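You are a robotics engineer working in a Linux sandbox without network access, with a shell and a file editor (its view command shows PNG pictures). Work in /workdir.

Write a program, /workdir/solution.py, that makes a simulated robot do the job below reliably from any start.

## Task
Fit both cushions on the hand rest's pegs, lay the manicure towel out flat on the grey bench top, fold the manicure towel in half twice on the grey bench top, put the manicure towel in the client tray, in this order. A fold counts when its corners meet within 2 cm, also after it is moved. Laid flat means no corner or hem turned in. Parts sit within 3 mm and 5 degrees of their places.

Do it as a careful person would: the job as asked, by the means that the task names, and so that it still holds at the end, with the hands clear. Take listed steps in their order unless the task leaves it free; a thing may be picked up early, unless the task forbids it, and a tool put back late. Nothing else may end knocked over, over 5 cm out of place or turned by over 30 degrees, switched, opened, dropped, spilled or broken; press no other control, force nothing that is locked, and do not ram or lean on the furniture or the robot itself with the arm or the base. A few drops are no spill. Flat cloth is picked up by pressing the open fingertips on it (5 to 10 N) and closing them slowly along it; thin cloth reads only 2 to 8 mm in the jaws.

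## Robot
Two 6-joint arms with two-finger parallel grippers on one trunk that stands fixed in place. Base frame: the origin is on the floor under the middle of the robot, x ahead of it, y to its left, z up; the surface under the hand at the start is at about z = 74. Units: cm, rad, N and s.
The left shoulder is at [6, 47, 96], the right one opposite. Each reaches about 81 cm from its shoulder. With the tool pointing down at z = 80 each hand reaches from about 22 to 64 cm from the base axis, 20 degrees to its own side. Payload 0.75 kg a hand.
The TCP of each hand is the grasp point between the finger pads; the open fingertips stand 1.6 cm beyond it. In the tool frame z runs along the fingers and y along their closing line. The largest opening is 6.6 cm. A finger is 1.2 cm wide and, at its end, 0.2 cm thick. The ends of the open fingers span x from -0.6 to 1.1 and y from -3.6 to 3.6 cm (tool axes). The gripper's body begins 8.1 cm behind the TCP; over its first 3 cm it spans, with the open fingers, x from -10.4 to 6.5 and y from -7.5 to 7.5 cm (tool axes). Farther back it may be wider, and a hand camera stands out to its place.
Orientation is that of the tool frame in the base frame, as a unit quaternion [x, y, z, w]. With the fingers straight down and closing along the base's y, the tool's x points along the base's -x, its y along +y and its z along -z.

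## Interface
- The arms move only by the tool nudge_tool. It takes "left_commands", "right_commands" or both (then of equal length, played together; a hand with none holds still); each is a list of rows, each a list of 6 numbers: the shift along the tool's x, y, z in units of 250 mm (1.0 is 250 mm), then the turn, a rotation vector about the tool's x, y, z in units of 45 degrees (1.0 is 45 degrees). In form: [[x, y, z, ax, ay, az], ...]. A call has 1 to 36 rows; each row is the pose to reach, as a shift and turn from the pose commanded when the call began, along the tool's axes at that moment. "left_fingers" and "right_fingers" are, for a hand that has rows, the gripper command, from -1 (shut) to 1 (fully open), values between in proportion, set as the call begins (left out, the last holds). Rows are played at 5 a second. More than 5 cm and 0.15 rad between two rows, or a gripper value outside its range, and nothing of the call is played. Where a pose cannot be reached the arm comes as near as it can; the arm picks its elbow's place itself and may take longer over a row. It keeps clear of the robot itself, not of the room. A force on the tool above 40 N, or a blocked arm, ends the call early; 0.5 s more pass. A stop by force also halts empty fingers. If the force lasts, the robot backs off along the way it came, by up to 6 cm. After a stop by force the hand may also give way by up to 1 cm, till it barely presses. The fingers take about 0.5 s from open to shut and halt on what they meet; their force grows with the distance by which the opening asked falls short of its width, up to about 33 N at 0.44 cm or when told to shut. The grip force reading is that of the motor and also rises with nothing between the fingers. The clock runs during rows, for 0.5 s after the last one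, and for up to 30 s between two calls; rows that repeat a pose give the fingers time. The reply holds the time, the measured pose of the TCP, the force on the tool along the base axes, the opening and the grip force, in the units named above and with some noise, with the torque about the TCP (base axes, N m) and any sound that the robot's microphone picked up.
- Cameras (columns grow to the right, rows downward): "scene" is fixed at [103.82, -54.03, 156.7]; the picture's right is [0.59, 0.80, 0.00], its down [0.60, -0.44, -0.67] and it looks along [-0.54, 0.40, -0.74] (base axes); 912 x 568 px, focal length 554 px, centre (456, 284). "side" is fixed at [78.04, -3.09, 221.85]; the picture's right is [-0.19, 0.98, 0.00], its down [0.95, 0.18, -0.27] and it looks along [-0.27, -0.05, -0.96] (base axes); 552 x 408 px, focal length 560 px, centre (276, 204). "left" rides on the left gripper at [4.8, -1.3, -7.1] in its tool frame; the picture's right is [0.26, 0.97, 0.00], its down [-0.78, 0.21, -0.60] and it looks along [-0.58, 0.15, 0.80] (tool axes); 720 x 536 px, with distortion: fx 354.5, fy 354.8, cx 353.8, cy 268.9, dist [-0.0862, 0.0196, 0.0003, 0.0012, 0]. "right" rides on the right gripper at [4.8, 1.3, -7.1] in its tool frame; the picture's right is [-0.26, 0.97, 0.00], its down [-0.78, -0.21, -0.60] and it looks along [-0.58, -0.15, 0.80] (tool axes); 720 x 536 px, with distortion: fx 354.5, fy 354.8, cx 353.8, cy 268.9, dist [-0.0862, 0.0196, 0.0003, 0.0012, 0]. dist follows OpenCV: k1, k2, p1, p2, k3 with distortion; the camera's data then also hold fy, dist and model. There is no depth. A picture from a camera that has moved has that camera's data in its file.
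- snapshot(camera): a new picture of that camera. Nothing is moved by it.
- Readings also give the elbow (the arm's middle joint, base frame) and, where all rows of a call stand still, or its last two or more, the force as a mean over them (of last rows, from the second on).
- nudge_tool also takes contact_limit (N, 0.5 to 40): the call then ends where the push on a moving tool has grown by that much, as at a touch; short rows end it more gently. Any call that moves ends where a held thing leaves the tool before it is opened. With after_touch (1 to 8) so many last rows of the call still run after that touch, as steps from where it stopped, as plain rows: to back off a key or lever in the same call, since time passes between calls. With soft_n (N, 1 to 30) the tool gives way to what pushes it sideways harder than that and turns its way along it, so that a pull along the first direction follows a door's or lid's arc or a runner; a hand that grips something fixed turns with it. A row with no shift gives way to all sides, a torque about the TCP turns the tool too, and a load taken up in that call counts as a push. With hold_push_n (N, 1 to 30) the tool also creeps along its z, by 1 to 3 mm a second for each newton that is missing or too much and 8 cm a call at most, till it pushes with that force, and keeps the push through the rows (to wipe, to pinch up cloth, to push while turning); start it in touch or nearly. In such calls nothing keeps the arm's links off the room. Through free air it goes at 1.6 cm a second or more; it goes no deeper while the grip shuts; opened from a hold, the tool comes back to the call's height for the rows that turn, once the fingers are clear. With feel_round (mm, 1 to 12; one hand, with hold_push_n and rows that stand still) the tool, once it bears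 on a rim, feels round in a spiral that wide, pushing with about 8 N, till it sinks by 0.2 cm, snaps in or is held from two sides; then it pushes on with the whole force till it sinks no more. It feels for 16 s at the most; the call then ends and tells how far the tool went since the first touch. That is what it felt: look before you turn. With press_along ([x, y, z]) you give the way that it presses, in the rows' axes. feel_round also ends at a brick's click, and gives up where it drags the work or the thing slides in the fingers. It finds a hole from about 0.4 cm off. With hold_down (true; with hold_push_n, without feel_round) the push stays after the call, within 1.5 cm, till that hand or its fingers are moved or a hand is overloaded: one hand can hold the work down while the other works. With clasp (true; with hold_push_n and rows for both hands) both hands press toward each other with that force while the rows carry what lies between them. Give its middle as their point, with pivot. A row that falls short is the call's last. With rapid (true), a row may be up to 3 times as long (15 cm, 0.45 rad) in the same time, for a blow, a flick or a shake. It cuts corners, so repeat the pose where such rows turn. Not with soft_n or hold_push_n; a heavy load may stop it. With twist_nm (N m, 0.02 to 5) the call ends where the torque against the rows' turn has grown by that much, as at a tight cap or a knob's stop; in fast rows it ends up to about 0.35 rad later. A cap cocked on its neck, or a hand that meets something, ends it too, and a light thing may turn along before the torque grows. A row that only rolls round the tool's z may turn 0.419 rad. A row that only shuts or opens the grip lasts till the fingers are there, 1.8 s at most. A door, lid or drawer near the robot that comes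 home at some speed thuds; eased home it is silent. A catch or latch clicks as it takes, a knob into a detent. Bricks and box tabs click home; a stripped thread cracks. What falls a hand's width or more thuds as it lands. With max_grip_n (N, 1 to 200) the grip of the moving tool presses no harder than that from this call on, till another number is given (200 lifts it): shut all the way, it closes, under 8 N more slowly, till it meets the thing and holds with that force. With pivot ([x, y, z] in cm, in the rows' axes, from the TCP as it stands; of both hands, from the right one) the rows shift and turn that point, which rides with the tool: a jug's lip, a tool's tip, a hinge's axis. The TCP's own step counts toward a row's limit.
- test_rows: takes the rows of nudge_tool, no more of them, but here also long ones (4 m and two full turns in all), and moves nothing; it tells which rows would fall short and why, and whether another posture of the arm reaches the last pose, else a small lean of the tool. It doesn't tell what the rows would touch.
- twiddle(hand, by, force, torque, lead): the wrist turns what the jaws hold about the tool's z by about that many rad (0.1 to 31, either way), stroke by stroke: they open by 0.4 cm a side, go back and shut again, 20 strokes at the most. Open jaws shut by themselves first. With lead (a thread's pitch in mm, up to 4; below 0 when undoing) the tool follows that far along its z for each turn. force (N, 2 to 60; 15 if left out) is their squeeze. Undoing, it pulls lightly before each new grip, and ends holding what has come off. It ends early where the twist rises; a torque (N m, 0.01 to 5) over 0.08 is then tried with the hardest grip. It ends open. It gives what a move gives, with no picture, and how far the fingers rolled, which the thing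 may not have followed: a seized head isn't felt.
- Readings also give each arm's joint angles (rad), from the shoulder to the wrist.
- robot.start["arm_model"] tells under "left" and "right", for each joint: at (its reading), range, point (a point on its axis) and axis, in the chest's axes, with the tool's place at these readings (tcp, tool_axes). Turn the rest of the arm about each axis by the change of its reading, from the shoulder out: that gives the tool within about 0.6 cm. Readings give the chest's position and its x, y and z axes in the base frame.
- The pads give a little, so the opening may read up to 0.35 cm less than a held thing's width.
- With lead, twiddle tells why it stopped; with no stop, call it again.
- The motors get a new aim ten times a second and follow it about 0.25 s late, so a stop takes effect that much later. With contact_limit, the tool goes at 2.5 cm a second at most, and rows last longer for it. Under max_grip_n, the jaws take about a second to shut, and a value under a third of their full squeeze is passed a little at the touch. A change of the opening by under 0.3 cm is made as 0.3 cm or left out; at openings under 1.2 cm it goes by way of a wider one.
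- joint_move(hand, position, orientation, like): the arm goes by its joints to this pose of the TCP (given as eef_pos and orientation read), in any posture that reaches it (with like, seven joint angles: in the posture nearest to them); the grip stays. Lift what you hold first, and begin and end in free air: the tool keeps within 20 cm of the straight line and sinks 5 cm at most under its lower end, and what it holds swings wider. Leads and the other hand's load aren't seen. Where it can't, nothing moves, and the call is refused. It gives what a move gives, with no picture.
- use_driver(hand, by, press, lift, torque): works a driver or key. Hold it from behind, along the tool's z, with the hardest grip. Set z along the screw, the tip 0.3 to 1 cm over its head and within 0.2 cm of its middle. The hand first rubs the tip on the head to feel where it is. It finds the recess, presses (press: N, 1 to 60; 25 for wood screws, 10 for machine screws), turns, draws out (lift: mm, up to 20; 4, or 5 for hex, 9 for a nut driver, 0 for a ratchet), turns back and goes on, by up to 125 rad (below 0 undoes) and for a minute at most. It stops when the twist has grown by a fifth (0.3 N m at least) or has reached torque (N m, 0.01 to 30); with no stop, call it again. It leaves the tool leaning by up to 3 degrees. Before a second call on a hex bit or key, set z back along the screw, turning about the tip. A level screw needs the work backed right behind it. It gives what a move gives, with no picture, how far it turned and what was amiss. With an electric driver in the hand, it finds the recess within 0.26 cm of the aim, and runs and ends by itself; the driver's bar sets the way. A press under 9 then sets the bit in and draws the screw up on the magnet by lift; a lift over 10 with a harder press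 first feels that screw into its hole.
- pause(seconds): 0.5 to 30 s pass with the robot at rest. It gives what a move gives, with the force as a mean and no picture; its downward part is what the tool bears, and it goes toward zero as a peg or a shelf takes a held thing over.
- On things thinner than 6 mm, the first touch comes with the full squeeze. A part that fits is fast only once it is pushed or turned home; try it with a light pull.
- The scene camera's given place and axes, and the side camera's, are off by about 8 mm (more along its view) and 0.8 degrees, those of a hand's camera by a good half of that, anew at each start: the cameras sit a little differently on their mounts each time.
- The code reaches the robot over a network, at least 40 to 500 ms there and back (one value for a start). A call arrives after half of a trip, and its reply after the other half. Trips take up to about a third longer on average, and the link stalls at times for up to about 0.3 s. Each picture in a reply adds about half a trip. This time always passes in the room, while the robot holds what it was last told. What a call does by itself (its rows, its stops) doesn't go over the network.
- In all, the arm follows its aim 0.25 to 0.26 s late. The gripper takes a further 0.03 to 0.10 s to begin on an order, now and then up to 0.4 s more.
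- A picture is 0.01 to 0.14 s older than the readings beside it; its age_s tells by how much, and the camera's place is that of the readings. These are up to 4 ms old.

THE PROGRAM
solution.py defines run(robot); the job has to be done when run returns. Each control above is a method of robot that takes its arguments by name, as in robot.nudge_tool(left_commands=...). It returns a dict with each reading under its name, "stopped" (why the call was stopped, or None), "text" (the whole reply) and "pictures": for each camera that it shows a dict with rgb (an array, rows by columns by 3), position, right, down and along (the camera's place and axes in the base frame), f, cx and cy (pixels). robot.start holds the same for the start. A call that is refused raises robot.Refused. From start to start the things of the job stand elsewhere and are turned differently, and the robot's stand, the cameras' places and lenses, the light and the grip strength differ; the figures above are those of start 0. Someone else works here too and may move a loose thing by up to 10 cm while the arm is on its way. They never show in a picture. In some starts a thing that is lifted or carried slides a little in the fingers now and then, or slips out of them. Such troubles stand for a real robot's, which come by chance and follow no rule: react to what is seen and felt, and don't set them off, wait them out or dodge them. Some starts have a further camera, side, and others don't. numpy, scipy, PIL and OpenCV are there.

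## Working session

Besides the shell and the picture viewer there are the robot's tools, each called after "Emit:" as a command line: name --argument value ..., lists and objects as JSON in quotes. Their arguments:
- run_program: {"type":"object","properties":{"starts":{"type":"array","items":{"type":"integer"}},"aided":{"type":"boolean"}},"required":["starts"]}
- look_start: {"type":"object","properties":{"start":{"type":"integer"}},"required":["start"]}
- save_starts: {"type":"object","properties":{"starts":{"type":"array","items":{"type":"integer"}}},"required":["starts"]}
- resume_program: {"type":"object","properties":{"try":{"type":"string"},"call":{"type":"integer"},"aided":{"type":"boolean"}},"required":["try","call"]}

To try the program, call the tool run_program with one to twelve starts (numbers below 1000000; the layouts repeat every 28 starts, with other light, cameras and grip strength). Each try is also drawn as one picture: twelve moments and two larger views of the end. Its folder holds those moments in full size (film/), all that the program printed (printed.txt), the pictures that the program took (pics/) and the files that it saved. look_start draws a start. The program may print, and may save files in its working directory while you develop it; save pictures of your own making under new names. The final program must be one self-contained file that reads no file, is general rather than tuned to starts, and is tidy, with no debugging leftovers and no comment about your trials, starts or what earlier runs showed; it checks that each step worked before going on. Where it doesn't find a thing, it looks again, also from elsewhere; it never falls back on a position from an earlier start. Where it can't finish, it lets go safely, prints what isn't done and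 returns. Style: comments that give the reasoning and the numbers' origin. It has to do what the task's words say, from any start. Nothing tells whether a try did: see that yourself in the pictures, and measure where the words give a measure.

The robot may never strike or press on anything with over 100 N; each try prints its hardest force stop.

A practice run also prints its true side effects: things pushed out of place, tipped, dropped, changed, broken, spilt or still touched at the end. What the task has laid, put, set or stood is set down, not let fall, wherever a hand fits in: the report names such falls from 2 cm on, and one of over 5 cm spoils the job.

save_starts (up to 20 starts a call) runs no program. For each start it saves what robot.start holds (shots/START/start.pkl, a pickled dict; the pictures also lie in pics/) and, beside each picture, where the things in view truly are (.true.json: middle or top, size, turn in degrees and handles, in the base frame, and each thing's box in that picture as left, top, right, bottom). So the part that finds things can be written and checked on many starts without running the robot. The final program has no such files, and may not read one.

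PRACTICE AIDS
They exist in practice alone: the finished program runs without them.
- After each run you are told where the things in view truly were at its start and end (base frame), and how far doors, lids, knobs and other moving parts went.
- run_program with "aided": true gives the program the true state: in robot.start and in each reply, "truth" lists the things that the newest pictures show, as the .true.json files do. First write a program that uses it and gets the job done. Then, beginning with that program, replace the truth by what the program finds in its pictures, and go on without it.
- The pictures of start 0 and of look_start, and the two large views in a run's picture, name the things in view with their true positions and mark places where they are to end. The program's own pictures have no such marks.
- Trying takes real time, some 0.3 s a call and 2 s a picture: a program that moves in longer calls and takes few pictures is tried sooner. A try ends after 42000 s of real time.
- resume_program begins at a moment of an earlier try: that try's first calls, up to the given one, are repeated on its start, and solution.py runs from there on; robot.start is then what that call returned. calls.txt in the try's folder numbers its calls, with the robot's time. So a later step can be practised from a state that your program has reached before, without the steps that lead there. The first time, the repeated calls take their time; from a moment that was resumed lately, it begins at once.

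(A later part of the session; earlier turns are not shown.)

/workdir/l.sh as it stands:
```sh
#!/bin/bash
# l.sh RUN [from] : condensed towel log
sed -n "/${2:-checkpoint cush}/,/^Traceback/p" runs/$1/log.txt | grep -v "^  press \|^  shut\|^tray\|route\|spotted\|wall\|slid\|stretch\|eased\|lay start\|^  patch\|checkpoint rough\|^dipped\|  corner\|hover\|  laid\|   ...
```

```bash
cd /workdir && cat src/80_cloth.py src/82_sight.py
```

```text
# ---------------------------------------------------------------- handling cloth

PRESS = 8.0             # N on the open fingertips; the task gives 5 to 10
CLOTH_IN_JAWS = 0.08    # shut on nothing the jaws read about 0, on a pinch of one layer 0.15 to 0.25


def reach_pose(rig, hand, point, wanted=None, at=TIP):
    """The tool's point `at` put at a place, as near to the wanted turn as the arm holds with ease.

    Where the arm needs more reach, the tool leans away from its shoulder.
    """
    arm, outward = rig.arms[hand], bearing(rig, hand, point)
    wanted = tool_axes(outward) if wanted is None else wanted
    turns = [about_z(outward) @ about_y(-tilt) @ about_z(-outward) @ wanted
             for tilt in np.radians(np.arange(0, 90, 3))]
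    poses = [Pose(point - axes @ at, axes) for axes in turns]
    return next((pose for pose in poses if arm.ease(pose) > 0.6), max(poses, key=arm.ease))


def level_pose(rig, hand, xy, heading, opening, lean=0.0, period=2 * np.pi, stiffness=1.5):
    """Fingertips on the bench with the closing line level, as near as may be to a heading and lean.

    With a period of pi the opposite heading does as well.
    """
    arm, outward = rig.arms[hand], bearing(rig, hand, xy)
    best = (-np.inf, None)
    for turn in wrap(heading - outward + np.radians(np.arange(0, 360, 5))):
        off = abs(wrap(outward + turn - heading, period))
        for slant in np.radians(np.arange(-20, 46, 5)):     # at 57 the body would touch
            score = -stiffness * off - abs(slant - lean) - 0.1 * abs(turn)
            if score < best[0]:
                continue
            pose = tip_pose(at_height(xy, 0), tool_axes(outward + turn, slant))
            ease = min(arm.ease(pose), arm.ease(pose.shifted(4 * UP)))
            score -= 2 * max(0.6 - ease, 0) + 9 * (ease < 0)
            if score > best[0]:
                score -= 1.5 * max(0.7 - clearance(pose, opening, [rest_obstacle(rig)]), 0)
                best = max(best, (score, pose), key=lambda option: option[0])
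    if arm.ease(best[1]) < 0 or clearance(best[1], opening, [rest_obstacle(rig)]) < -0.5:
        raise Failed("the towel is out of reach")
    return best[1]


def bear(rig, hand, point, roll=0.0, force=PRESS, rows=2):
    """Push the fingertips down at a point and roll them about it; the roll and height reached."""
    axes, out = rig.pose(hand).R, unit(point - rig.arms[hand].shoulder)
    # The arm is softest about its shoulder: pushed that way round, the fingers do not slide.
    way = unit(np.cross(np.cross(UP, out), out))
    shift = (point - rig.tips(hand)) * [1, 1, 0]
    turn = roll * unit(np.cross(axes[:, 1], UP))
    row = np.r_[shift @ axes / 25, turn @ axes / (np.pi / 4)].tolist()
    rig.send({hand + "_commands": [row] * rows}, None,
             {"hold_push_n": force, "press_along": (way @ axes).tolist(), "pivot": TIP.tolist()})
    return np.arcsin(rig.pose(hand).R[2, 1]), rig.tips(hand)[2]


def press(rig, hand, pose, within=0.12):
    """Come down on the cloth where a pose puts the open fingertips, and bear on both alike.

    Rocked to either side, the hand rises by the side's fingertip; the two heights tell the
    roll at which both touch.
    """
    point = pose.apply(TIP)
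    rig.settle(hand, pose.shifted(1.6 * UP), within)
    rig.move(hand, pose.shifted(0.4 * UP), speed=0.4)
    roll, _ = bear(rig, hand, point, rows=6)
    first_roll, first_height = bear(rig, hand, point, 0.035 - roll)
    roll, height = bear(rig, hand, point, -0.04 - first_roll)
    level = (first_roll + roll) / 2 + (height - first_height) / (rig.arms[hand].opening + 0.7)
    level = np.clip(level, -0.04, 0.035)
    for _ in range(4):
        if abs(level - roll) < within / 24:
            break
        roll, _ = bear(rig, hand, point, level - roll)
    log("  press", hand, rig.tips(hand) - point, "level %.1f roll %.1f" % tuple(np.degrees([level, roll])), "head %.0f lean %.0f" % (np.degrees(angle_of(pose.R[:, 1])) - 90, np.degrees(np.arccos(-pose.R[2, 2]))))  # DEBUG


def relieve(rig, hand):
    """Take back the push on the bench."""
    bear(rig, hand, rig.tips(hand), force=1, rows=7)


def hover(rig, hand, gap):
    """From bearing on the cloth to a small gap over it; the shoulder's friction takes some tries."""
    raised = rig.pose(hand).shifted(gap * UP)
    relieve(rig, hand)
    for _ in range(7):
        if rig.pose(hand).p[2] > raised.p[2] - 0.12:
            break
        rig.move(hand, raised, speed=0.5)
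    log("  hover %.2f" % (rig.pose(hand).p[2] - raised.p[2] + gap))  # DEBUG


def shut(rig, hands):
    """Close slowly along the cloth, which rises between the fingers, then squeeze."""
    rig.hold(hands, 5, {hand: 0 for hand in hands}, max_grip_n=12)
    rig.hold(hands, 1, {hand: 0 for hand in hands}, max_grip_n=33)
    log("  shut", hands, [rig.arms[hand].opening for hand in hands])  # DEBUG


def holds(rig, hands):
    return all(rig.arms[hand].opening > CLOTH_IN_JAWS for hand in hands)


def check_hold(rig, hands):
    if not holds(rig, hands):
        raise Failed("the towel has slipped out of the fingers")


def pinch(rig, hand, xy, heading, opening, **options):
    """Pinch the cloth at a place, in a ridge along a heading; whether the jaws hold it."""
    pose = level_pose(rig, hand, xy, heading, opening, **options)
    rig.rise([hand], 10)
    rig.travel({hand: pose.shifted(5 * UP - 6 * pose.R[:, 2])}, grips={hand: opening}, max_grip_n=33)
    press(rig, hand, pose, within=0.3)
    shut(rig, [hand])
    relieve(rig, hand)
    return holds(rig, [hand])


def unpinch(rig, hands, opening, stroke=0.0):
    """Undo pinches the way they were made: the fingers open on the bench and spread the ridge.

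    Meanwhile they may stroke toward the robot, still pressing.
    """
    for hand in hands:
        bear(rig, hand, rig.tips(hand), force=5, rows=6)
    shifts = np.outer(np.minimum(np.arange(1, 8) / 6, 1), [-stroke, 0, 0])
    rig.send({hand + "_commands": np.c_[shifts @ rig.pose(hand).R / 25, 0 * shifts].tolist()
              for hand in hands}, {hand: opening for hand in hands}, {})
    rig.follow({hand: [rig.pose(hand).shifted(4 * UP)] for hand in hands}, speed=1.0)


def release(rig, hands):
    """Open only a little, since the fingers would take the cloth along, and draw them out."""
    rig.hold(hands, 3, {hand: 2.5 for hand in hands})
    rig.follow({hand: [rig.pose(hand).shifted(-4 * rig.pose(hand).R[:, 2])] for hand in hands}, speed=1.5)


def carry(rig, stations, speed):
    """Both hands in step through stations, each a pose for either hand."""
    rig.follow({hand: [station[hand] for station in stations] for hand in HANDS}, speed=speed)


def span(rig):
    return norm(rig.tips("left") - rig.tips("right"))


def stretch(rig):
    """Draw the hands apart until the cloth between them holds them back, then ease it again.

    The arms give way by about 1 cm for 5 N, and that shows in their readings.
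    """
    def part(by):
        way = unit(rig.tips("left") - rig.tips("right"))
        carry(rig, [{hand: rig.pose(hand).shifted(side(hand) * by / 2 * way) for hand in HANDS}], 0.5)
    missing = 0.0
    for _ in range(10):
        wanted = span(rig) + 1.8
        part(1.8)
        check_hold(rig, HANDS)
        missing = max(missing + wanted - span(rig) - 0.15, 0)   # friction takes a little each time
        log("  stretch %.2f %.2f" % (span(rig), missing), rig.arms["left"].force, rig.arms["right"].force, [rig.arms[h].opening for h in HANDS])  # DEBUG
        if missing > 0.7 or span(rig) > 41.5:   # along its diagonal the weave would go on giving
            break
    part(-missing)
    log("  eased %.2f" % span(rig))  # DEBUG


def shake(rig):
    """Two quick swings, which throw open what has only caught on other cloth."""
    rig.play({hand: [rig.pose(hand).shifted([swing, 0, 0]) for swing in [3, 3, -3, -3] * 2 + [0] * 3]
              for hand in HANDS}, rapid=True)


def lay(rig, station, length, ramp, speed=2.5, over=1.0, end=0.6):
    """Lay down cloth that hangs by `length` from both hands, hem first.

    station(distance, height) gives the hands' poses that far before their end.  The hem
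    touches during a shallow ramp and is drawn along, so that it cannot turn under.  Then the
    hands come down as fast as they advance, and the cloth unrolls without sliding.
    """
    knee = length - 2.5
    carry(rig, [station(knee + ramp, length + 5)], 2)
    rig.hold(HANDS, 3)
    check_hold(rig, HANDS)
    carry(rig, [station(knee + ramp, length + over)], 1)
    tw(rig, "  lay start")  # DEBUG
    carry(rig, [station(knee + ramp / 2, (length + over + knee) / 2), station(knee, knee),
                station((knee + 1) / 2, (knee + 1.5) / 2), station(1, 1.5)], speed)
    carry(rig, [station(0, end)], 1)
    tw(rig, "  laid")  # DEBUG
    check_hold(rig, HANDS)


def part_hands(rig):
    """Up and apart, from where the hands stand back to back."""
    rig.follow({hand: [rig.pose(hand).shifted([0, 9 * side(hand), 9])] for hand in HANDS}, speed=2)


def let_go(rig, room):
    """Set down whatever cloth is held, and clear the bench of both hands."""
    keeper = [hand for hand in HANDS if CLOTH_IN_JAWS < rig.arms[hand].opening < 2
              and rig.tips(hand)[2] > BENCH_Z + 3][:1]
    free = [hand for hand in HANDS if hand not in keeper]
    rig.hold(free, 3, {hand: max(rig.arms[hand].opening, 3.0) for hand in free})
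    if span(rig) < 25:
        rig.rise(HANDS, 5)
        part_hands(rig)
    rig.park(free)
    for hand in keeper:
        spot = (room.lane, -2)
        rig.rise([hand], 12)
        rig.travel({hand: reach_pose(rig, hand, at_height(spot, 12))})
        rig.move(hand, reach_pose(rig, hand, at_height(spot, 1.5)), speed=1.5)
        release(rig, [hand])
        rig.park([hand])


# ---------------------------------------------------------------- seeing the towel

Patch = namedtuple("Patch", "place half flaw")  # a rectangle of cloth and how far its edge strays
Tip = namedtuple("Tip", "place outward")        # a corner of the cloth and the way that it points
FREE_RAY = unit(np.array([0, -0.42, 1]))    # the middle of the band that the fingers leave free


def view_pose(rig, hand, xy, heading, distance, lean=0.0):
    """The tool pose that shows a place on the bench clear of the fingers."""
    at = rig.arms[hand].mount.apply(distance * FREE_RAY)
    return reach_pose(rig, hand, at_height(xy, 0), tool_axes(heading, lean), at)


def look_down(rig, spots, distance, lean=0.0):
    """Each hand's view of its spot, given as place and heading."""
    rig.rise(list(spots), 11)
    rig.travel({hand: view_pose(rig, hand, *spot, distance, lean) for hand, spot in spots.items()},
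               grips={hand: MAX_OPENING for hand in spots})
    return {hand: rig.look(hand) for hand in spots}


def towel_edge(view, height=0.2):
    """The towel's outline in a view as places on the bench, but for where something hides it."""
    tint = cv2.GaussianBlur(view.rgb @ np.float32(TINTS["towel"]), (0, 0), 0.7)
    rest = cv2.dilate(view.mask("brass") * (view.blue < -0.45) | view.mask("cushion"), np.ones((9, 9)))
    edge = [np.zeros((0, 2))]
    for contour in view.contours("towel"):
        points, outward = snap_to_edge(contour, tint)
        # A contact shadow is dark only for some pixels, a finger for many.
        true = np.max([sample(view.brightness, points + k * outward) for k in (5, 12)], 0) > DARK
        true &= sample(view.fingers | rest, points + 3 * outward) == 0
        true &= ((contour > 4) & (contour < view.size - 5)).all(1)
        if true.sum() > 20:
            edge.append(view.on_plane(points[true], height))
    edge = np.concatenate(edge)
    return edge[((edge > SEARCH_AREA[0] - 5) & (edge < SEARCH_AREA[1] + 5)).all(1)]


def towel_spots(view, margin):
    """Places on a 1 cm grid that are covered by the towel, up to `margin` inside its outline."""
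    xs, ys = (np.arange(low, high) for low, high in zip(*SEARCH_AREA))
    pixels, seen = view.pixels(grid(xs, ys, [BENCH_Z + 1]))
    covered = seen & (sample(view.mask("towel"), pixels) > 0)
    depth = distance_transform_edt(covered.reshape(len(xs), len(ys))).ravel()
    return grid(xs, ys)[depth >= np.clip(depth.max(), 2, margin)]


def gap_under(view, xy):
    """The height of the lowest point of a towel that hangs over a place, seen from the side.

    Each ray counts where it passes the plumb line.  The picture ends 26 cm over the bench.
    """
    rays = view.rays(max(view.contours("towel"), key=len, default=np.zeros((0, 2))))
    reach = rays[:, :2] @ (xy - view.pose.p[:2]) / norm(rays[:, :2]) ** 2
    points = view.pose.p + reach[:, None] * rays
    return np.min(points[norm(points[:, :2] - xy) < 15, 2] - BENCH_Z, initial=26)


def find_tip(points, near, within):
    """The tip of an outline near a roughly known one; it points along the middle of its flanks."""
    points = points[norm(points - near.place) < within + 4.5]
    close = points[norm(points - near.place) < within]
    if len(close) < 20:
        raise Failed("the towel's tip is not where it should be")
    place = close[np.argmax(close @ direction(near.outward))]
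    flanks = points[np.abs(norm(points - place) - 3.5) < 1.0] - place
    if len(flanks) < 2:
        return Tip(place, near.outward)
    turns = wrap(np.arctan2(-flanks[:, 1], -flanks[:, 0]) - near.outward)
    return Tip(place, near.outward + (turns.min() + turns.max()) / 2)


def fit_patch(points, place, half, spread=1.0, scales=(4, 2, 0.7, 0.25)):
    """The rectangle that an outline follows, from a guess of its place and half sizes."""
    points = points[box_distance(unplaced(place, points), half) < 10]
    if len(points) < 100:
        raise Failed("the towel is not where it was laid")
    values = {"place": np.array(place, float), "half": np.array(half, float)}

    def misfit(values, scale):
        return box_distance(unplaced(values["place"], points), values["half"])
    robust_fit([(["place", "half"], misfit)], values,
               {"place": (values["place"], PLACE_PRIOR), "half": (values["half"], spread)}, scales)
    # Ten edge points are under 1 cm of outline; fewer may be specks.
    flaw = np.sort(np.abs(misfit(values, 1)))[-10]
    log("  patch", values["place"][:2], "%.1f" % np.degrees(values["place"][2]), 2 * values["half"], len(points), np.percentile(misfit(values, 1), [0.5, 5, 50, 95, 99.5]), "flaw %.2f" % flaw)  # DEBUG
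    return Patch(values["place"], values["half"], flaw)


def survey_patch(rig, place, half, distance, height):
    """A rectangle of cloth seen from over both of its ends, and each hand's part of its outline.

    The cameras sit 15 degrees round on the hands; the lean puts them right over the edges.
    """
    spots = {hand: (placed(place, np.array([0, side(hand) * (half[1] - 2)])),
                    place[2] - side(hand) * np.radians(105)) for hand in HANDS}
    views = look_down(rig, spots, distance, lean=-0.12)
    edges = {hand: towel_edge(view, height) for hand, view in views.items()}
    # Seen at a slant from the other end, raised edges would be misplaced.
    edges = {hand: edge[side(hand) * unplaced(place, edge)[:, 1] > -4] for hand, edge in edges.items()}
    return fit_patch(np.concatenate(list(edges.values())), place, half), edges


def refit_patch(patch, points, scales=(0.7, 0.25)):
    """A patch moved onto a part of its outline, as one hand has seen it."""
    return fit_patch(points, patch.place, patch.half, spread=0.03, scales=scales)


def corner_of(patch, x, y, inset=0.0):
    """A patch's corner by the signs of its x and y, or a point that far inside it."""
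    return placed(patch.place, (patch.half - inset / np.sqrt(2)) * [x, y])


def find_flaps(rig, view):
    """Up to two tips of the cloth that lies beyond the hands, the right one first.

    A tip is the outermost point for a wide fan of directions; each comes with their middle.
    """
    middle = (rig.tips("left") + rig.tips("right"))[:2] / 2
    points = np.r_[towel_edge(view) - middle, [[0, 0]]]
    points = points[norm(points) < 36]
    angles = np.radians(np.arange(-75, 76, 3))
    outermost = points[np.argmax(points @ direction(angles), 0)]
    tips = []
    for fan in sorted(norm(outermost[:, None] - outermost) < 1.2, key=sum, reverse=True):
        tip = outermost[fan].mean(0)
        if fan.sum() >= 4 and tip[0] > 9 and all(norm(middle + tip - t.place) > 6 for t in tips):
            tips.append(Tip(middle + tip, angles[fan].mean()))
    log("  flaps", view.camera, [(t.place - middle, int(np.degrees(t.outward))) for t in tips])  # DEBUG
    return sorted(tips[:2], key=lambda tip: tip.place[1])


def hem_contrast(view, start, way):
    """How clearly a thin line shows on the towel for 10 cm from a place on, about along a way.

    The line is the side of a hem that lies on other cloth.
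    """
    light = np.log(view.rgb.mean(-1) + 6)
    cloth = cv2.morphologyEx(view.mask("towel"), cv2.MORPH_CLOSE, np.ones((5, 5), np.uint8))
    along, across = np.linspace(1, 11, 72)[:, None], np.arange(-2, 2, 0.06)
    best = 0.0
    for skew in np.arange(-0.25, 0.26, 0.02):
        offsets = (across + skew * along)[..., None]
        points = start + along[..., None] * way + offsets * way[::-1] * [1, -1]
        pixels = view.pixels(np.dstack([points, np.full(offsets.shape, BENCH_Z + 0.3)]))[0]
        strips = sample(light, pixels).reshape(6, -1, len(across)).mean(1)
        lines = gaussian_filter1d(strips, 7, axis=1) - gaussian_filter1d(strips, 1, axis=1)
        on_cloth = sample(cloth, pixels).reshape(6, -1, len(across)).all(1)
        lines *= gaussian_filter1d(on_cloth * 1.0, 7, axis=1) > 0.98
        best = max(best, np.abs(np.median(lines, 0))[18:-18].max())
    return best


def upper_flap(view, tips):
    """The side of the flap that lies on top: from the notch between the tips its hem runs on."""
    right, left = tips["right"].place, tips["left"].place
    middle, to_left, gap = (left + right) / 2, unit(left - right), norm(left - right)
    edge = np.r_[towel_edge(view), [middle]]
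    between = edge[(norm(edge - middle) < 0.6 * gap) & (np.abs((edge - middle) @ to_left) < 0.4 * gap)]
    notch = between[np.argmin(between @ (to_left[::-1] * [1, -1]))]
    ring = edge[np.abs(norm(edge - notch) - 3) < 1] - notch
    scores = {}
    for hand, tip in tips.items():
        flank = ring[side(hand) * ring @ to_left > 0]
        way = -unit(flank.mean(0) if len(flank) else tip.place - notch)
        # A hem that faces away from the camera hardly shows even if it is on top.
        facing = side(hand) * way[::-1] * [-1, 1] @ unit(view.pose.p[:2] - notch)
        scores[hand] = hem_contrast(view, notch, way) - 0.012 * np.clip(3 * facing, 0, 1)
        log("  hem", hand, notch - middle, "%.0f %.3f %.2f" % (np.degrees(angle_of(way)), hem_contrast(view, notch, way), facing))  # DEBUG
    return max(scores, key=scores.get)
```

```bash
cd /workdir && cat dev/f.py dev/h.py; ./l.sh 079_start4 "checkpoint flat" 200; echo ======; ./l.sh 079_start10 "checkpoint flat" 200; echo =====; ./l.sh 079_start28 "checkpoint flat" 200
```

```text
# dev wrapper for the whole job
def dist(c): return np.array([norm(c[i]-c[j]) for i,j in ((0,3),(1,2),(0,1),(3,2),(0,2),(1,3))])
def tw(rig,tag='',cam='scene'):
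    rig.look(cam); t=things(rig,'manicure towel'); y=things(rig,'client tray')
    head='%s n%d t%.0f w%.0f jaws %.2f %.2f'%(tag,rig.robot.n,rig.robot.__dict__.get('t',0),time.time()-_T0,*[rig.arms[h].opening for h in HANDS])
    if t and 'own_corners' in t[0]:
        c=np.array(t[0]['own_corners']); c2=c-[0,0,74]
        head+=' | '+' '.join('(%.1f %.1f %.1f)'%tuple(p) for p in c2)+' open %s top %.1f'%(t[0]['lies_open'],t[0]['top_z']-74)
        if dist(c).min()<6: head+=' D '+' '.join('%.2f'%d for d in dist(c))
    if y and tag in('tray aside','end'): head+=' tray '+str({k:v for k,v in y[0].items() if k in('centre','middle','turn','yaw','yaw_deg','turn_deg')})
    log(head)
OVER=[0,0]
class Abort(Exception): pass
def start_over(rig,room,trouble):
    log('OVER',trouble); tw(rig,'over'); OVER[0]+=1
    if OVER[0]>OVER[1]: raise Abort()
def reroom(d):
    r=Room.__new__(Room); r.__dict__.update(d); return r
_run=run
@guarded
def run(robot): _run(Counter(robot))
_ss=survey_sheet; _NS=[0]; LIMIT=[1000]
def survey_sheet(rig,place):
    r=_ss(rig,place); _NS[0]+=1
    if rig.robot.__dict__.get('t',0)>LIMIT[0]-200 and r[2]!=[]: raise Abort()
    return r
_fp=fit_patch; _LAST=[0]
def fit_patch(*a,**k): _LAST[0]=_fp(*a,**k); return _LAST[0]
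def lenient(f):
    def g(*a):
        try: return f(*a)
        except Failed as e:
            log('IGNORED',e)
            if _LAST[0].flaw>4: raise
            return _LAST[0]
    return g
survey_strip=lenient(survey_strip); survey_packet=lenient(survey_packet)
def start_over(rig,room,trouble):
    log('OVER',trouble); tw(rig,'over')
    if rig.robot.__dict__.get('t',0)>LIMIT[0]-520: raise Abort()
# dev harness
import pickle,time,base64,traceback
np.set_printoptions(precision=2,suppress=True,linewidth=200)
_TIMES=open('times.txt','w')
class Counter:
    def __init__(s,robot,n=0,start=None):
        s.r=robot; s.n=n; s.start=start or robot.start; s.Refused=robot.Refused; s.last=robot.start; s.truth={}; s.log=[]
    def __getattr__(s,k):
        f=getattr(s.r,k)
        def g(**a):
            s.n+=1; w=time.time(); r=f(**a); s.last=r; s.t=r.get('time',s.__dict__.get('t',0)); print(s.n,k,'%.1f %.1f'%(s.t,time.time()-w),file=_TIMES,flush=True)
            if r.get('stopped') and not a.get('feel_round'): print(f'   [{s.n}] STOP',r['stopped'])
            for key in r:
                if 'out of reach' in key: print(f'   [{s.n}]',key)
            for l in r['text'].splitlines():
                if 'sound' in l or 'heard' in l: print(f'   [{s.n}]',l)
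            for t in r.get('truth',[]) or []: s.truth[t['name'] if 'name' in t else str(t)[:20]]=t
            return r
        return g
_look=Rig.look
LOOKS=[]
def _look2(self,camera):
    v=_look(self,camera)
    LOOKS.append(dict(n=self.robot.n,camera=camera,pose=tuple(v.pose),given=tuple(v.given),grey=v.grey,truth=self.robot.last.get('truth'),hands={h:tuple(self.pose(h)) for h in HANDS},opening={h:self.arms[h].opening for h in HANDS}))
    pickle.dump(LOOKS,open('looks.pkl','wb'))
    return v
Rig.look=_look2
def checkpoint(rig,name,**extra):
    n=rig.robot.n
    st=dict(n=n,values=rig.values,greys=rig.greys,fixed=rig.fixed_cameras,extra=extra,
      more={k:v for k,v in rig.__dict__.items() if k not in ('robot','arms','fixed_cameras','priors','sightings','greys','values','first_views')},
      arms={h:{k:(('P',)+tuple(v) if isinstance(v,Pose) else v) for k,v in a.__dict__.items()} for h,a in rig.arms.items()})
    pickle.dump(st,open(f'cp_{name}.pkl','wb')); name.isdigit() or log(f'== checkpoint {name} call {n}')
def restore(robot,blob):
    st=pickle.loads(base64.b64decode(blob)); rig=Rig.__new__(Rig)
    rig.robot=Counter(robot,st['n']); rig.values=st['values']; rig.greys=st['greys']; rig.fixed_cameras=st['fixed']; rig.priors={}; rig.sightings=[]; rig.arms={}
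    rig.__dict__.update(st['more'])
    for h,d in st['arms'].items():
        a=Arm.__new__(Arm); a.__dict__.update({k:(Pose(*v[1:]) if isinstance(v,tuple) and len(v) and isinstance(v[0],str) else v) for k,v in d.items()}); rig.arms[h]=a
    for h,a in rig.arms.items(): a.errors=rig.values[h+' joints']
    return rig,st['extra']
def show_cal(rig):
    for k,v in rig.values.items(): log(k,np.degrees(v) if 'joints' in k else (np.r_[v[:3],np.degrees(v[3:])] if len(v)==6 else np.r_[v[:2],np.degrees(v[2])]))
    log('res',np.array([np.median(abs(f(rig.values,1))) for _,f in rig.sightings]))
_LOG=open('log.txt','w')
def log(*a): print(*a,file=_LOG,flush=True)
def things(rig,name): return [t for t in (rig.robot.last.get('truth') or []) if t['name']==name]

def guarded(f):
    def g(robot):
        try: f(robot)
        except Exception as e: log(traceback.format_exc()); print('EXC',repr(e))
    return g
def tw(rig,tag='',cam='scene'):
    v=rig.look(cam); t=things(rig,'manicure towel')
    if t: log(tag,'n',rig.robot.n,'corners',t[0]['own_corners'],'open',t[0]['lies_open'],'top',t[0]['top_z'],'jaws',[rig.arms[h].opening for h in HANDS],'tips',rig.tips('left'),rig.tips('right'))
    checkpoint(rig,str(rig.robot.n))
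    return np.array(t[0]['own_corners']) if t else None
import copy
def probe(rig,paths):
    arms=copy.deepcopy(rig.arms)
    call={h+'_commands':rig.rows(h,p) for h,p in paths.items()}
    rig.arms=arms
    r=rig.robot.r.test_rows(**call); return r['text'] if isinstance(r,dict) else r
_T0=time.time()
def clock(rig,tag=''): log('clock',tag,'wall %.0f sim %.0f n %d'%(time.time()-_T0,getattr(rig.robot,'__dict__').get('t',0),rig.robot.n))
== checkpoint flat call 382
  strip at [32.6  -4.54] ease 0.26 lean 10
  pinched n401 t672 j 0.21 0.24 | (32.2 -35.4 0.1) (31.9 4.2 0.1) (54.8 4.4 0.4) (55.7 -35.2 0.1) open 0.87 top 1.8
  hanging n405 t680 j 0.21 0.24 | (43.7 -35.3 6.1) (42.4 4.1 5.6) (43.8 4.1 5.8) (44.5 -35.4 5.9) open 0.07 top 19.6 D 0.83 1.41 39.42 39.51 39.40 39.56
strip n420 t702 j 6.60 6.60 | (45.5 -24.6 0.1) (45.8 15.0 0.1) (45.7 14.9 0.7) (46.0 -24.5 0.2) open 0.5 top 1.5 D 0.52 0.62 39.60 39.40 39.51 39.50
== checkpoint strip call 420
  ease 0.22 [(0.3748392958992284), (0.28997326549273184)]
  pinched n450 t750 j 0.39 0.48 | (45.6 -22.8 0.1) (45.0 13.6 0.1) (44.9 13.4 0.8) (45.8 -22.6 0.2) open 0.47 top 2.4 D 0.30 0.73 36.40 36.02 36.21 36.21
  hanging n454 t758 j 0.33 0.48 | (45.9 -4.9 5.5) (45.7 -2.3 5.5) (46.2 -1.4 6.2) (45.5 -6.9 6.1) open 0.06 top 25.6 D 2.13 1.24 2.61 5.55 3.58 4.64
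packet n469 t790 j 6.60 6.57 | (44.4 3.3 0.2) (43.9 4.6 0.5) (45.2 3.8 0.9) (44.7 2.3 0.2) open 0.27 top 2.2 D 1.04 1.58 1.42 1.73 1.17 2.45
== checkpoint packet call 469
apex n484 t821 j 6.60 0.33 | (44.0 3.3 0.2) (43.5 4.5 0.5) (44.7 3.8 0.8) (44.5 2.3 0.2) open 0.24 top 3.2 D 1.12 1.42 1.33 1.63 1.05 2.44
  draw [ 52.45 -65.47] yaw -5.975106167605712 1.5539595084089501
drawn n488 t832 j 6.60 2.49 | (46.2 -45.1 0.6) (44.8 -44.9 0.9) (45.2 -44.9 1.3) (46.8 -45.1 0.5) open 0.25 top 3.4 D 0.61 0.57 1.45 1.80 1.24 2.05
packet n492 t837 j 6.60 6.57 | (46.2 -45.1 0.6) (44.8 -44.9 0.9) (45.2 -44.9 1.3) (46.8 -45.1 0.5) open 0.25 top 3.4 D 0.61 0.57 1.45 1.80 1.24 2.05
  inside [-3.9  -3.89 -3.79 -3.33]
end n508 t868 j 6.60 6.57 | (39.9 -54.3 0.6) (38.8 -55.0 0.9) (39.1 -54.8 1.4) (40.3 -53.9 0.5) open 0.25 top 3.0 D 0.57 0.62 1.34 1.75 1.24 1.90 tray {'centre': [49.8, -60.1, 75.1], 'yaw': -76.0}
======
== checkpoint flat call 269
  strip at [33. -4.] ease 0.29 lean 15
  pinched n293 t440 j 0.26 0.26 | (51.8 -24.1 0.1) (50.8 15.4 0.1) (27.2 15.1 0.8) (28.5 -24.7 0.2) open 0.88 top 1.9
  hanging n297 t446 j 0.24 0.26 | (40.0 -24.3 6.1) (38.1 15.1 6.2) (37.4 15.2 6.2) (40.0 -24.1 5.9) open 0.07 top 19.6 D 0.28 0.71 39.45 39.39 39.59 39.25
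strip n311 t467 j 6.54 6.59 | (46.6 -23.5 0.2) (46.3 16.0 0.1) (45.9 16.4 0.1) (46.2 -23.4 0.1) open 0.51 top 1.5 D 0.42 0.57 39.50 39.80 39.91 39.40
== checkpoint strip call 311
  ease 0.21 [(0.568303967612251), (0.35326934268226484)]
  pinched n336 t502 j 0.45 0.37 | (46.1 -21.5 0.2) (46.6 14.0 0.1) (46.3 14.3 0.1) (46.0 -21.5 0.1) open 0.46 top 2.6 D 0.14 0.42 35.50 35.80 35.80 35.51
  hanging n340 t510 j 0.34 0.35 | (46.7 -3.3 6.2) (46.7 -1.3 7.1) (45.5 -3.5 5.5) (46.2 -3.5 5.7) open 0.07 top 25.7 D 0.73 2.97 2.19 0.73 1.40 2.66
packet n355 t538 j 6.59 6.59 | (44.8 3.7 0.2) (43.7 4.8 0.1) (43.1 5.3 0.1) (43.9 4.4 0.1) open 0.27 top 1.7 D 1.14 0.78 1.56 1.20 2.34 0.45
== checkpoint packet call 355
apex n370 t563 j 6.59 0.58 | (44.3 3.5 0.4) (42.8 4.2 0.4) (42.5 5.0 0.1) (43.4 4.2 0.3) open 0.24 top 2.7 D 1.14 0.91 1.66 1.22 2.36 0.61
  draw [ 53.02 -52.82] yaw -3.156277624490073 1.9031257862920519
drawn n374 t572 j 6.59 2.53 | (42.6 -33.2 0.9) (42.2 -35.5 1.0) (41.0 -35.4 0.7) (42.1 -33.7 0.8) open 0.27 top 3.5 D 0.71 1.24 2.34 2.03 2.73 1.81
packet n378 t576 j 6.59 6.56 | (42.6 -33.2 0.9) (42.2 -35.5 1.0) (41.0 -35.4 0.7) (42.1 -33.7 0.8) open 0.27 top 3.5 D 0.71 1.24 2.34 2.03 2.73 1.81
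  inside [-3.68 -2.42 -4.64 -2.84]
end n394 t599 j 6.59 6.58 | (41.1 -25.6 0.9) (41.6 -27.8 1.0) (40.5 -28.1 0.7) (40.7 -26.2 0.9) open 0.26 top 3.2 D 0.72 1.18 2.26 1.92 2.58 1.84 tray {'centre': [51.9, -31.9, 75.1], 'yaw': -95.0}
=====
== checkpoint flat call 274
  strip at [34.3  -3.84] ease 0.19 lean 20
  pinched n293 t435 j 0.28 0.24 | (35.7 -25.0 0.6) (37.5 14.7 0.1) (61.0 13.5 0.7) (58.8 -26.0 0.1) open 0.86 top 2.5
  hanging n297 t442 j 0.26 0.24 | (46.4 -25.3 6.2) (49.9 13.9 6.0) (50.3 14.1 6.0) (48.7 -25.5 5.9) open 0.07 top 19.9 D 2.33 0.45 39.36 39.63 39.59 39.42
strip n312 t463 j 6.60 6.53 | (46.5 -24.2 0.1) (46.9 15.1 0.3) (47.1 15.2 0.9) (47.2 -24.1 0.1) open 0.51 top 1.3 D 0.71 0.64 39.30 39.31 39.41 39.20
== checkpoint strip call 312
  ease 0.20 [(0.4075056809801296), (0.4876367343509431)]
  pinched n336 t499 j 0.28 0.30 | (47.9 -21.8 0.1) (45.9 13.3 0.3) (45.8 13.2 1.0) (48.4 -21.6 0.1) open 0.45 top 2.6 D 0.54 0.71 35.16 34.91 35.07 34.99
  hanging n340 t507 j 0.26 0.30 | (45.4 -2.9 4.8) (48.3 -1.8 7.4) (48.8 -1.3 7.1) (47.5 -5.7 6.6) open 0.08 top 25.5 D 3.94 0.77 4.05 4.62 4.41 4.06
packet n355 t536 j 6.54 6.57 | (42.8 2.3 0.1) (44.9 2.9 1.3) (45.2 3.6 1.9) (44.5 2.1 0.4) open 0.25 top 2.3 D 1.74 0.97 2.49 2.23 3.27 1.27
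== checkpoint packet call 355
apex n369 t559 j 6.54 0.76 | (42.6 2.3 0.1) (44.7 2.8 1.3) (44.9 3.3 2.0) (44.3 2.0 0.5) open 0.24 top 3.1 D 1.77 0.88 2.47 2.07 3.15 1.20
  draw [ 54.94 -54.26] yaw -3.0099942927735626 1.7168023546619586
drawn n373 t568 j 6.54 2.46 | (44.1 -35.1 0.6) (46.2 -34.0 0.8) (46.2 -34.0 1.4) (45.8 -34.2 0.8) open 0.25 top 3.3 D 1.93 0.60 2.38 0.75 2.50 0.45
packet n377 t572 j 6.54 6.60 | (44.1 -35.1 0.6) (46.2 -34.0 0.8) (46.2 -34.0 1.4) (45.8 -34.2 0.8) open 0.25 top 3.3 D 1.93 0.60 2.38 0.75 2.50 0.45
  inside [-4.57 -4.15 -3.83 -2.68]
end n393 t594 j 6.54 6.60 | (40.9 -34.8 0.6) (42.6 -33.2 0.9) (42.7 -33.2 1.5) (42.3 -33.6 0.8) open 0.25 top 3.2 D 1.85 0.61 2.35 0.90 2.57 0.51 tray {'centre': [49.5, -43.5, 75.1], 'yaw': -103.0}
```

```bash
cd /workdir && ls old dev | tr '\n' ' '; echo; for r in runs/0[3-7]*; do if grep -q "^packet\|^second\|^fold2" $r/log.txt 2>/dev/null; then echo "$r: $(grep -c '^packet' $r/log.txt) $(grep '^packet' $r/log.txt | head -1 | cut -c1-190)"; fi; done
```

```text
dev: _blob.py a1.py a2.py a3.py a4.py a5.py a6.py a7.py a8.py b1.py b2.py b3.py c1.py c2.py c3.py c4.py c5.py c6.py c7.py col.py cur e1.py e2.py e3.py e4.py err1.pkl err1.py err2.py f.py fing.py fing2.py fitrest0.py g1.py h.py kin.py ld.py lib0.py mock.py mock2.py mont.py o1.py o2.py o3.py o4.py o5.py ov.py p.py p1.py p2.py q1.py q2.py q3.py q4.py rest.py sq.py t1.py t10.py t11.py t12.py t13.py t14.py t15.py t16.py t17.py t18.py t19.py t2.py t20.py t21.py t22.py t23.py t24.py t3.py t4.py t5.py t6.py t7.py t7a.py t8.py t9.py t_spot.py top.py vis0.py vis1.py x.py y.py z.py  old: src_070 src_071 src_076 src_077 
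runs/078_start0: 1 packet n543 t917 w3987 jaws 6.53 6.56 | (48.0 1.9 0.2) (47.5 2.4 0.3) (48.0 2.2 0.8) (48.3 1.3 0.1) open 0.25 top 2.7 D 0.68 0.73 0.71 1.18 0.67 1.37
runs/078_start5: 2 packet n548 t884 w4372 jaws 6.60 6.60 | (45.0 3.8 0.2) (43.9 5.3 0.8) (43.6 5.6 0.8) (44.2 4.4 0.3) open 0.26 top 1.8 D 1.00 0.42 1.95 1.43 2.36 1.07
runs/079_start10: 2 packet n355 t538 w2334 jaws 6.59 6.59 | (44.8 3.7 0.2) (43.7 4.8 0.1) (43.1 5.3 0.1) (43.9 4.4 0.1) open 0.27 top 1.7 D 1.14 0.78 1.56 1.20 2.34 0.45
runs/079_start28: 2 packet n355 t536 w2302 jaws 6.54 6.57 | (42.8 2.3 0.1) (44.9 2.9 1.3) (45.2 3.6 1.9) (44.5 2.1 0.4) open 0.25 top 2.3 D 1.74 0.97 2.49 2.23 3.27 1.27
runs/079_start4: 2 packet n469 t790 w3743 jaws 6.60 6.57 | (44.4 3.3 0.2) (43.9 4.6 0.5) (45.2 3.8 0.9) (44.7 2.3 0.2) open 0.27 top 2.2 D 1.04 1.58 1.42 1.73 1.17 2.45
```

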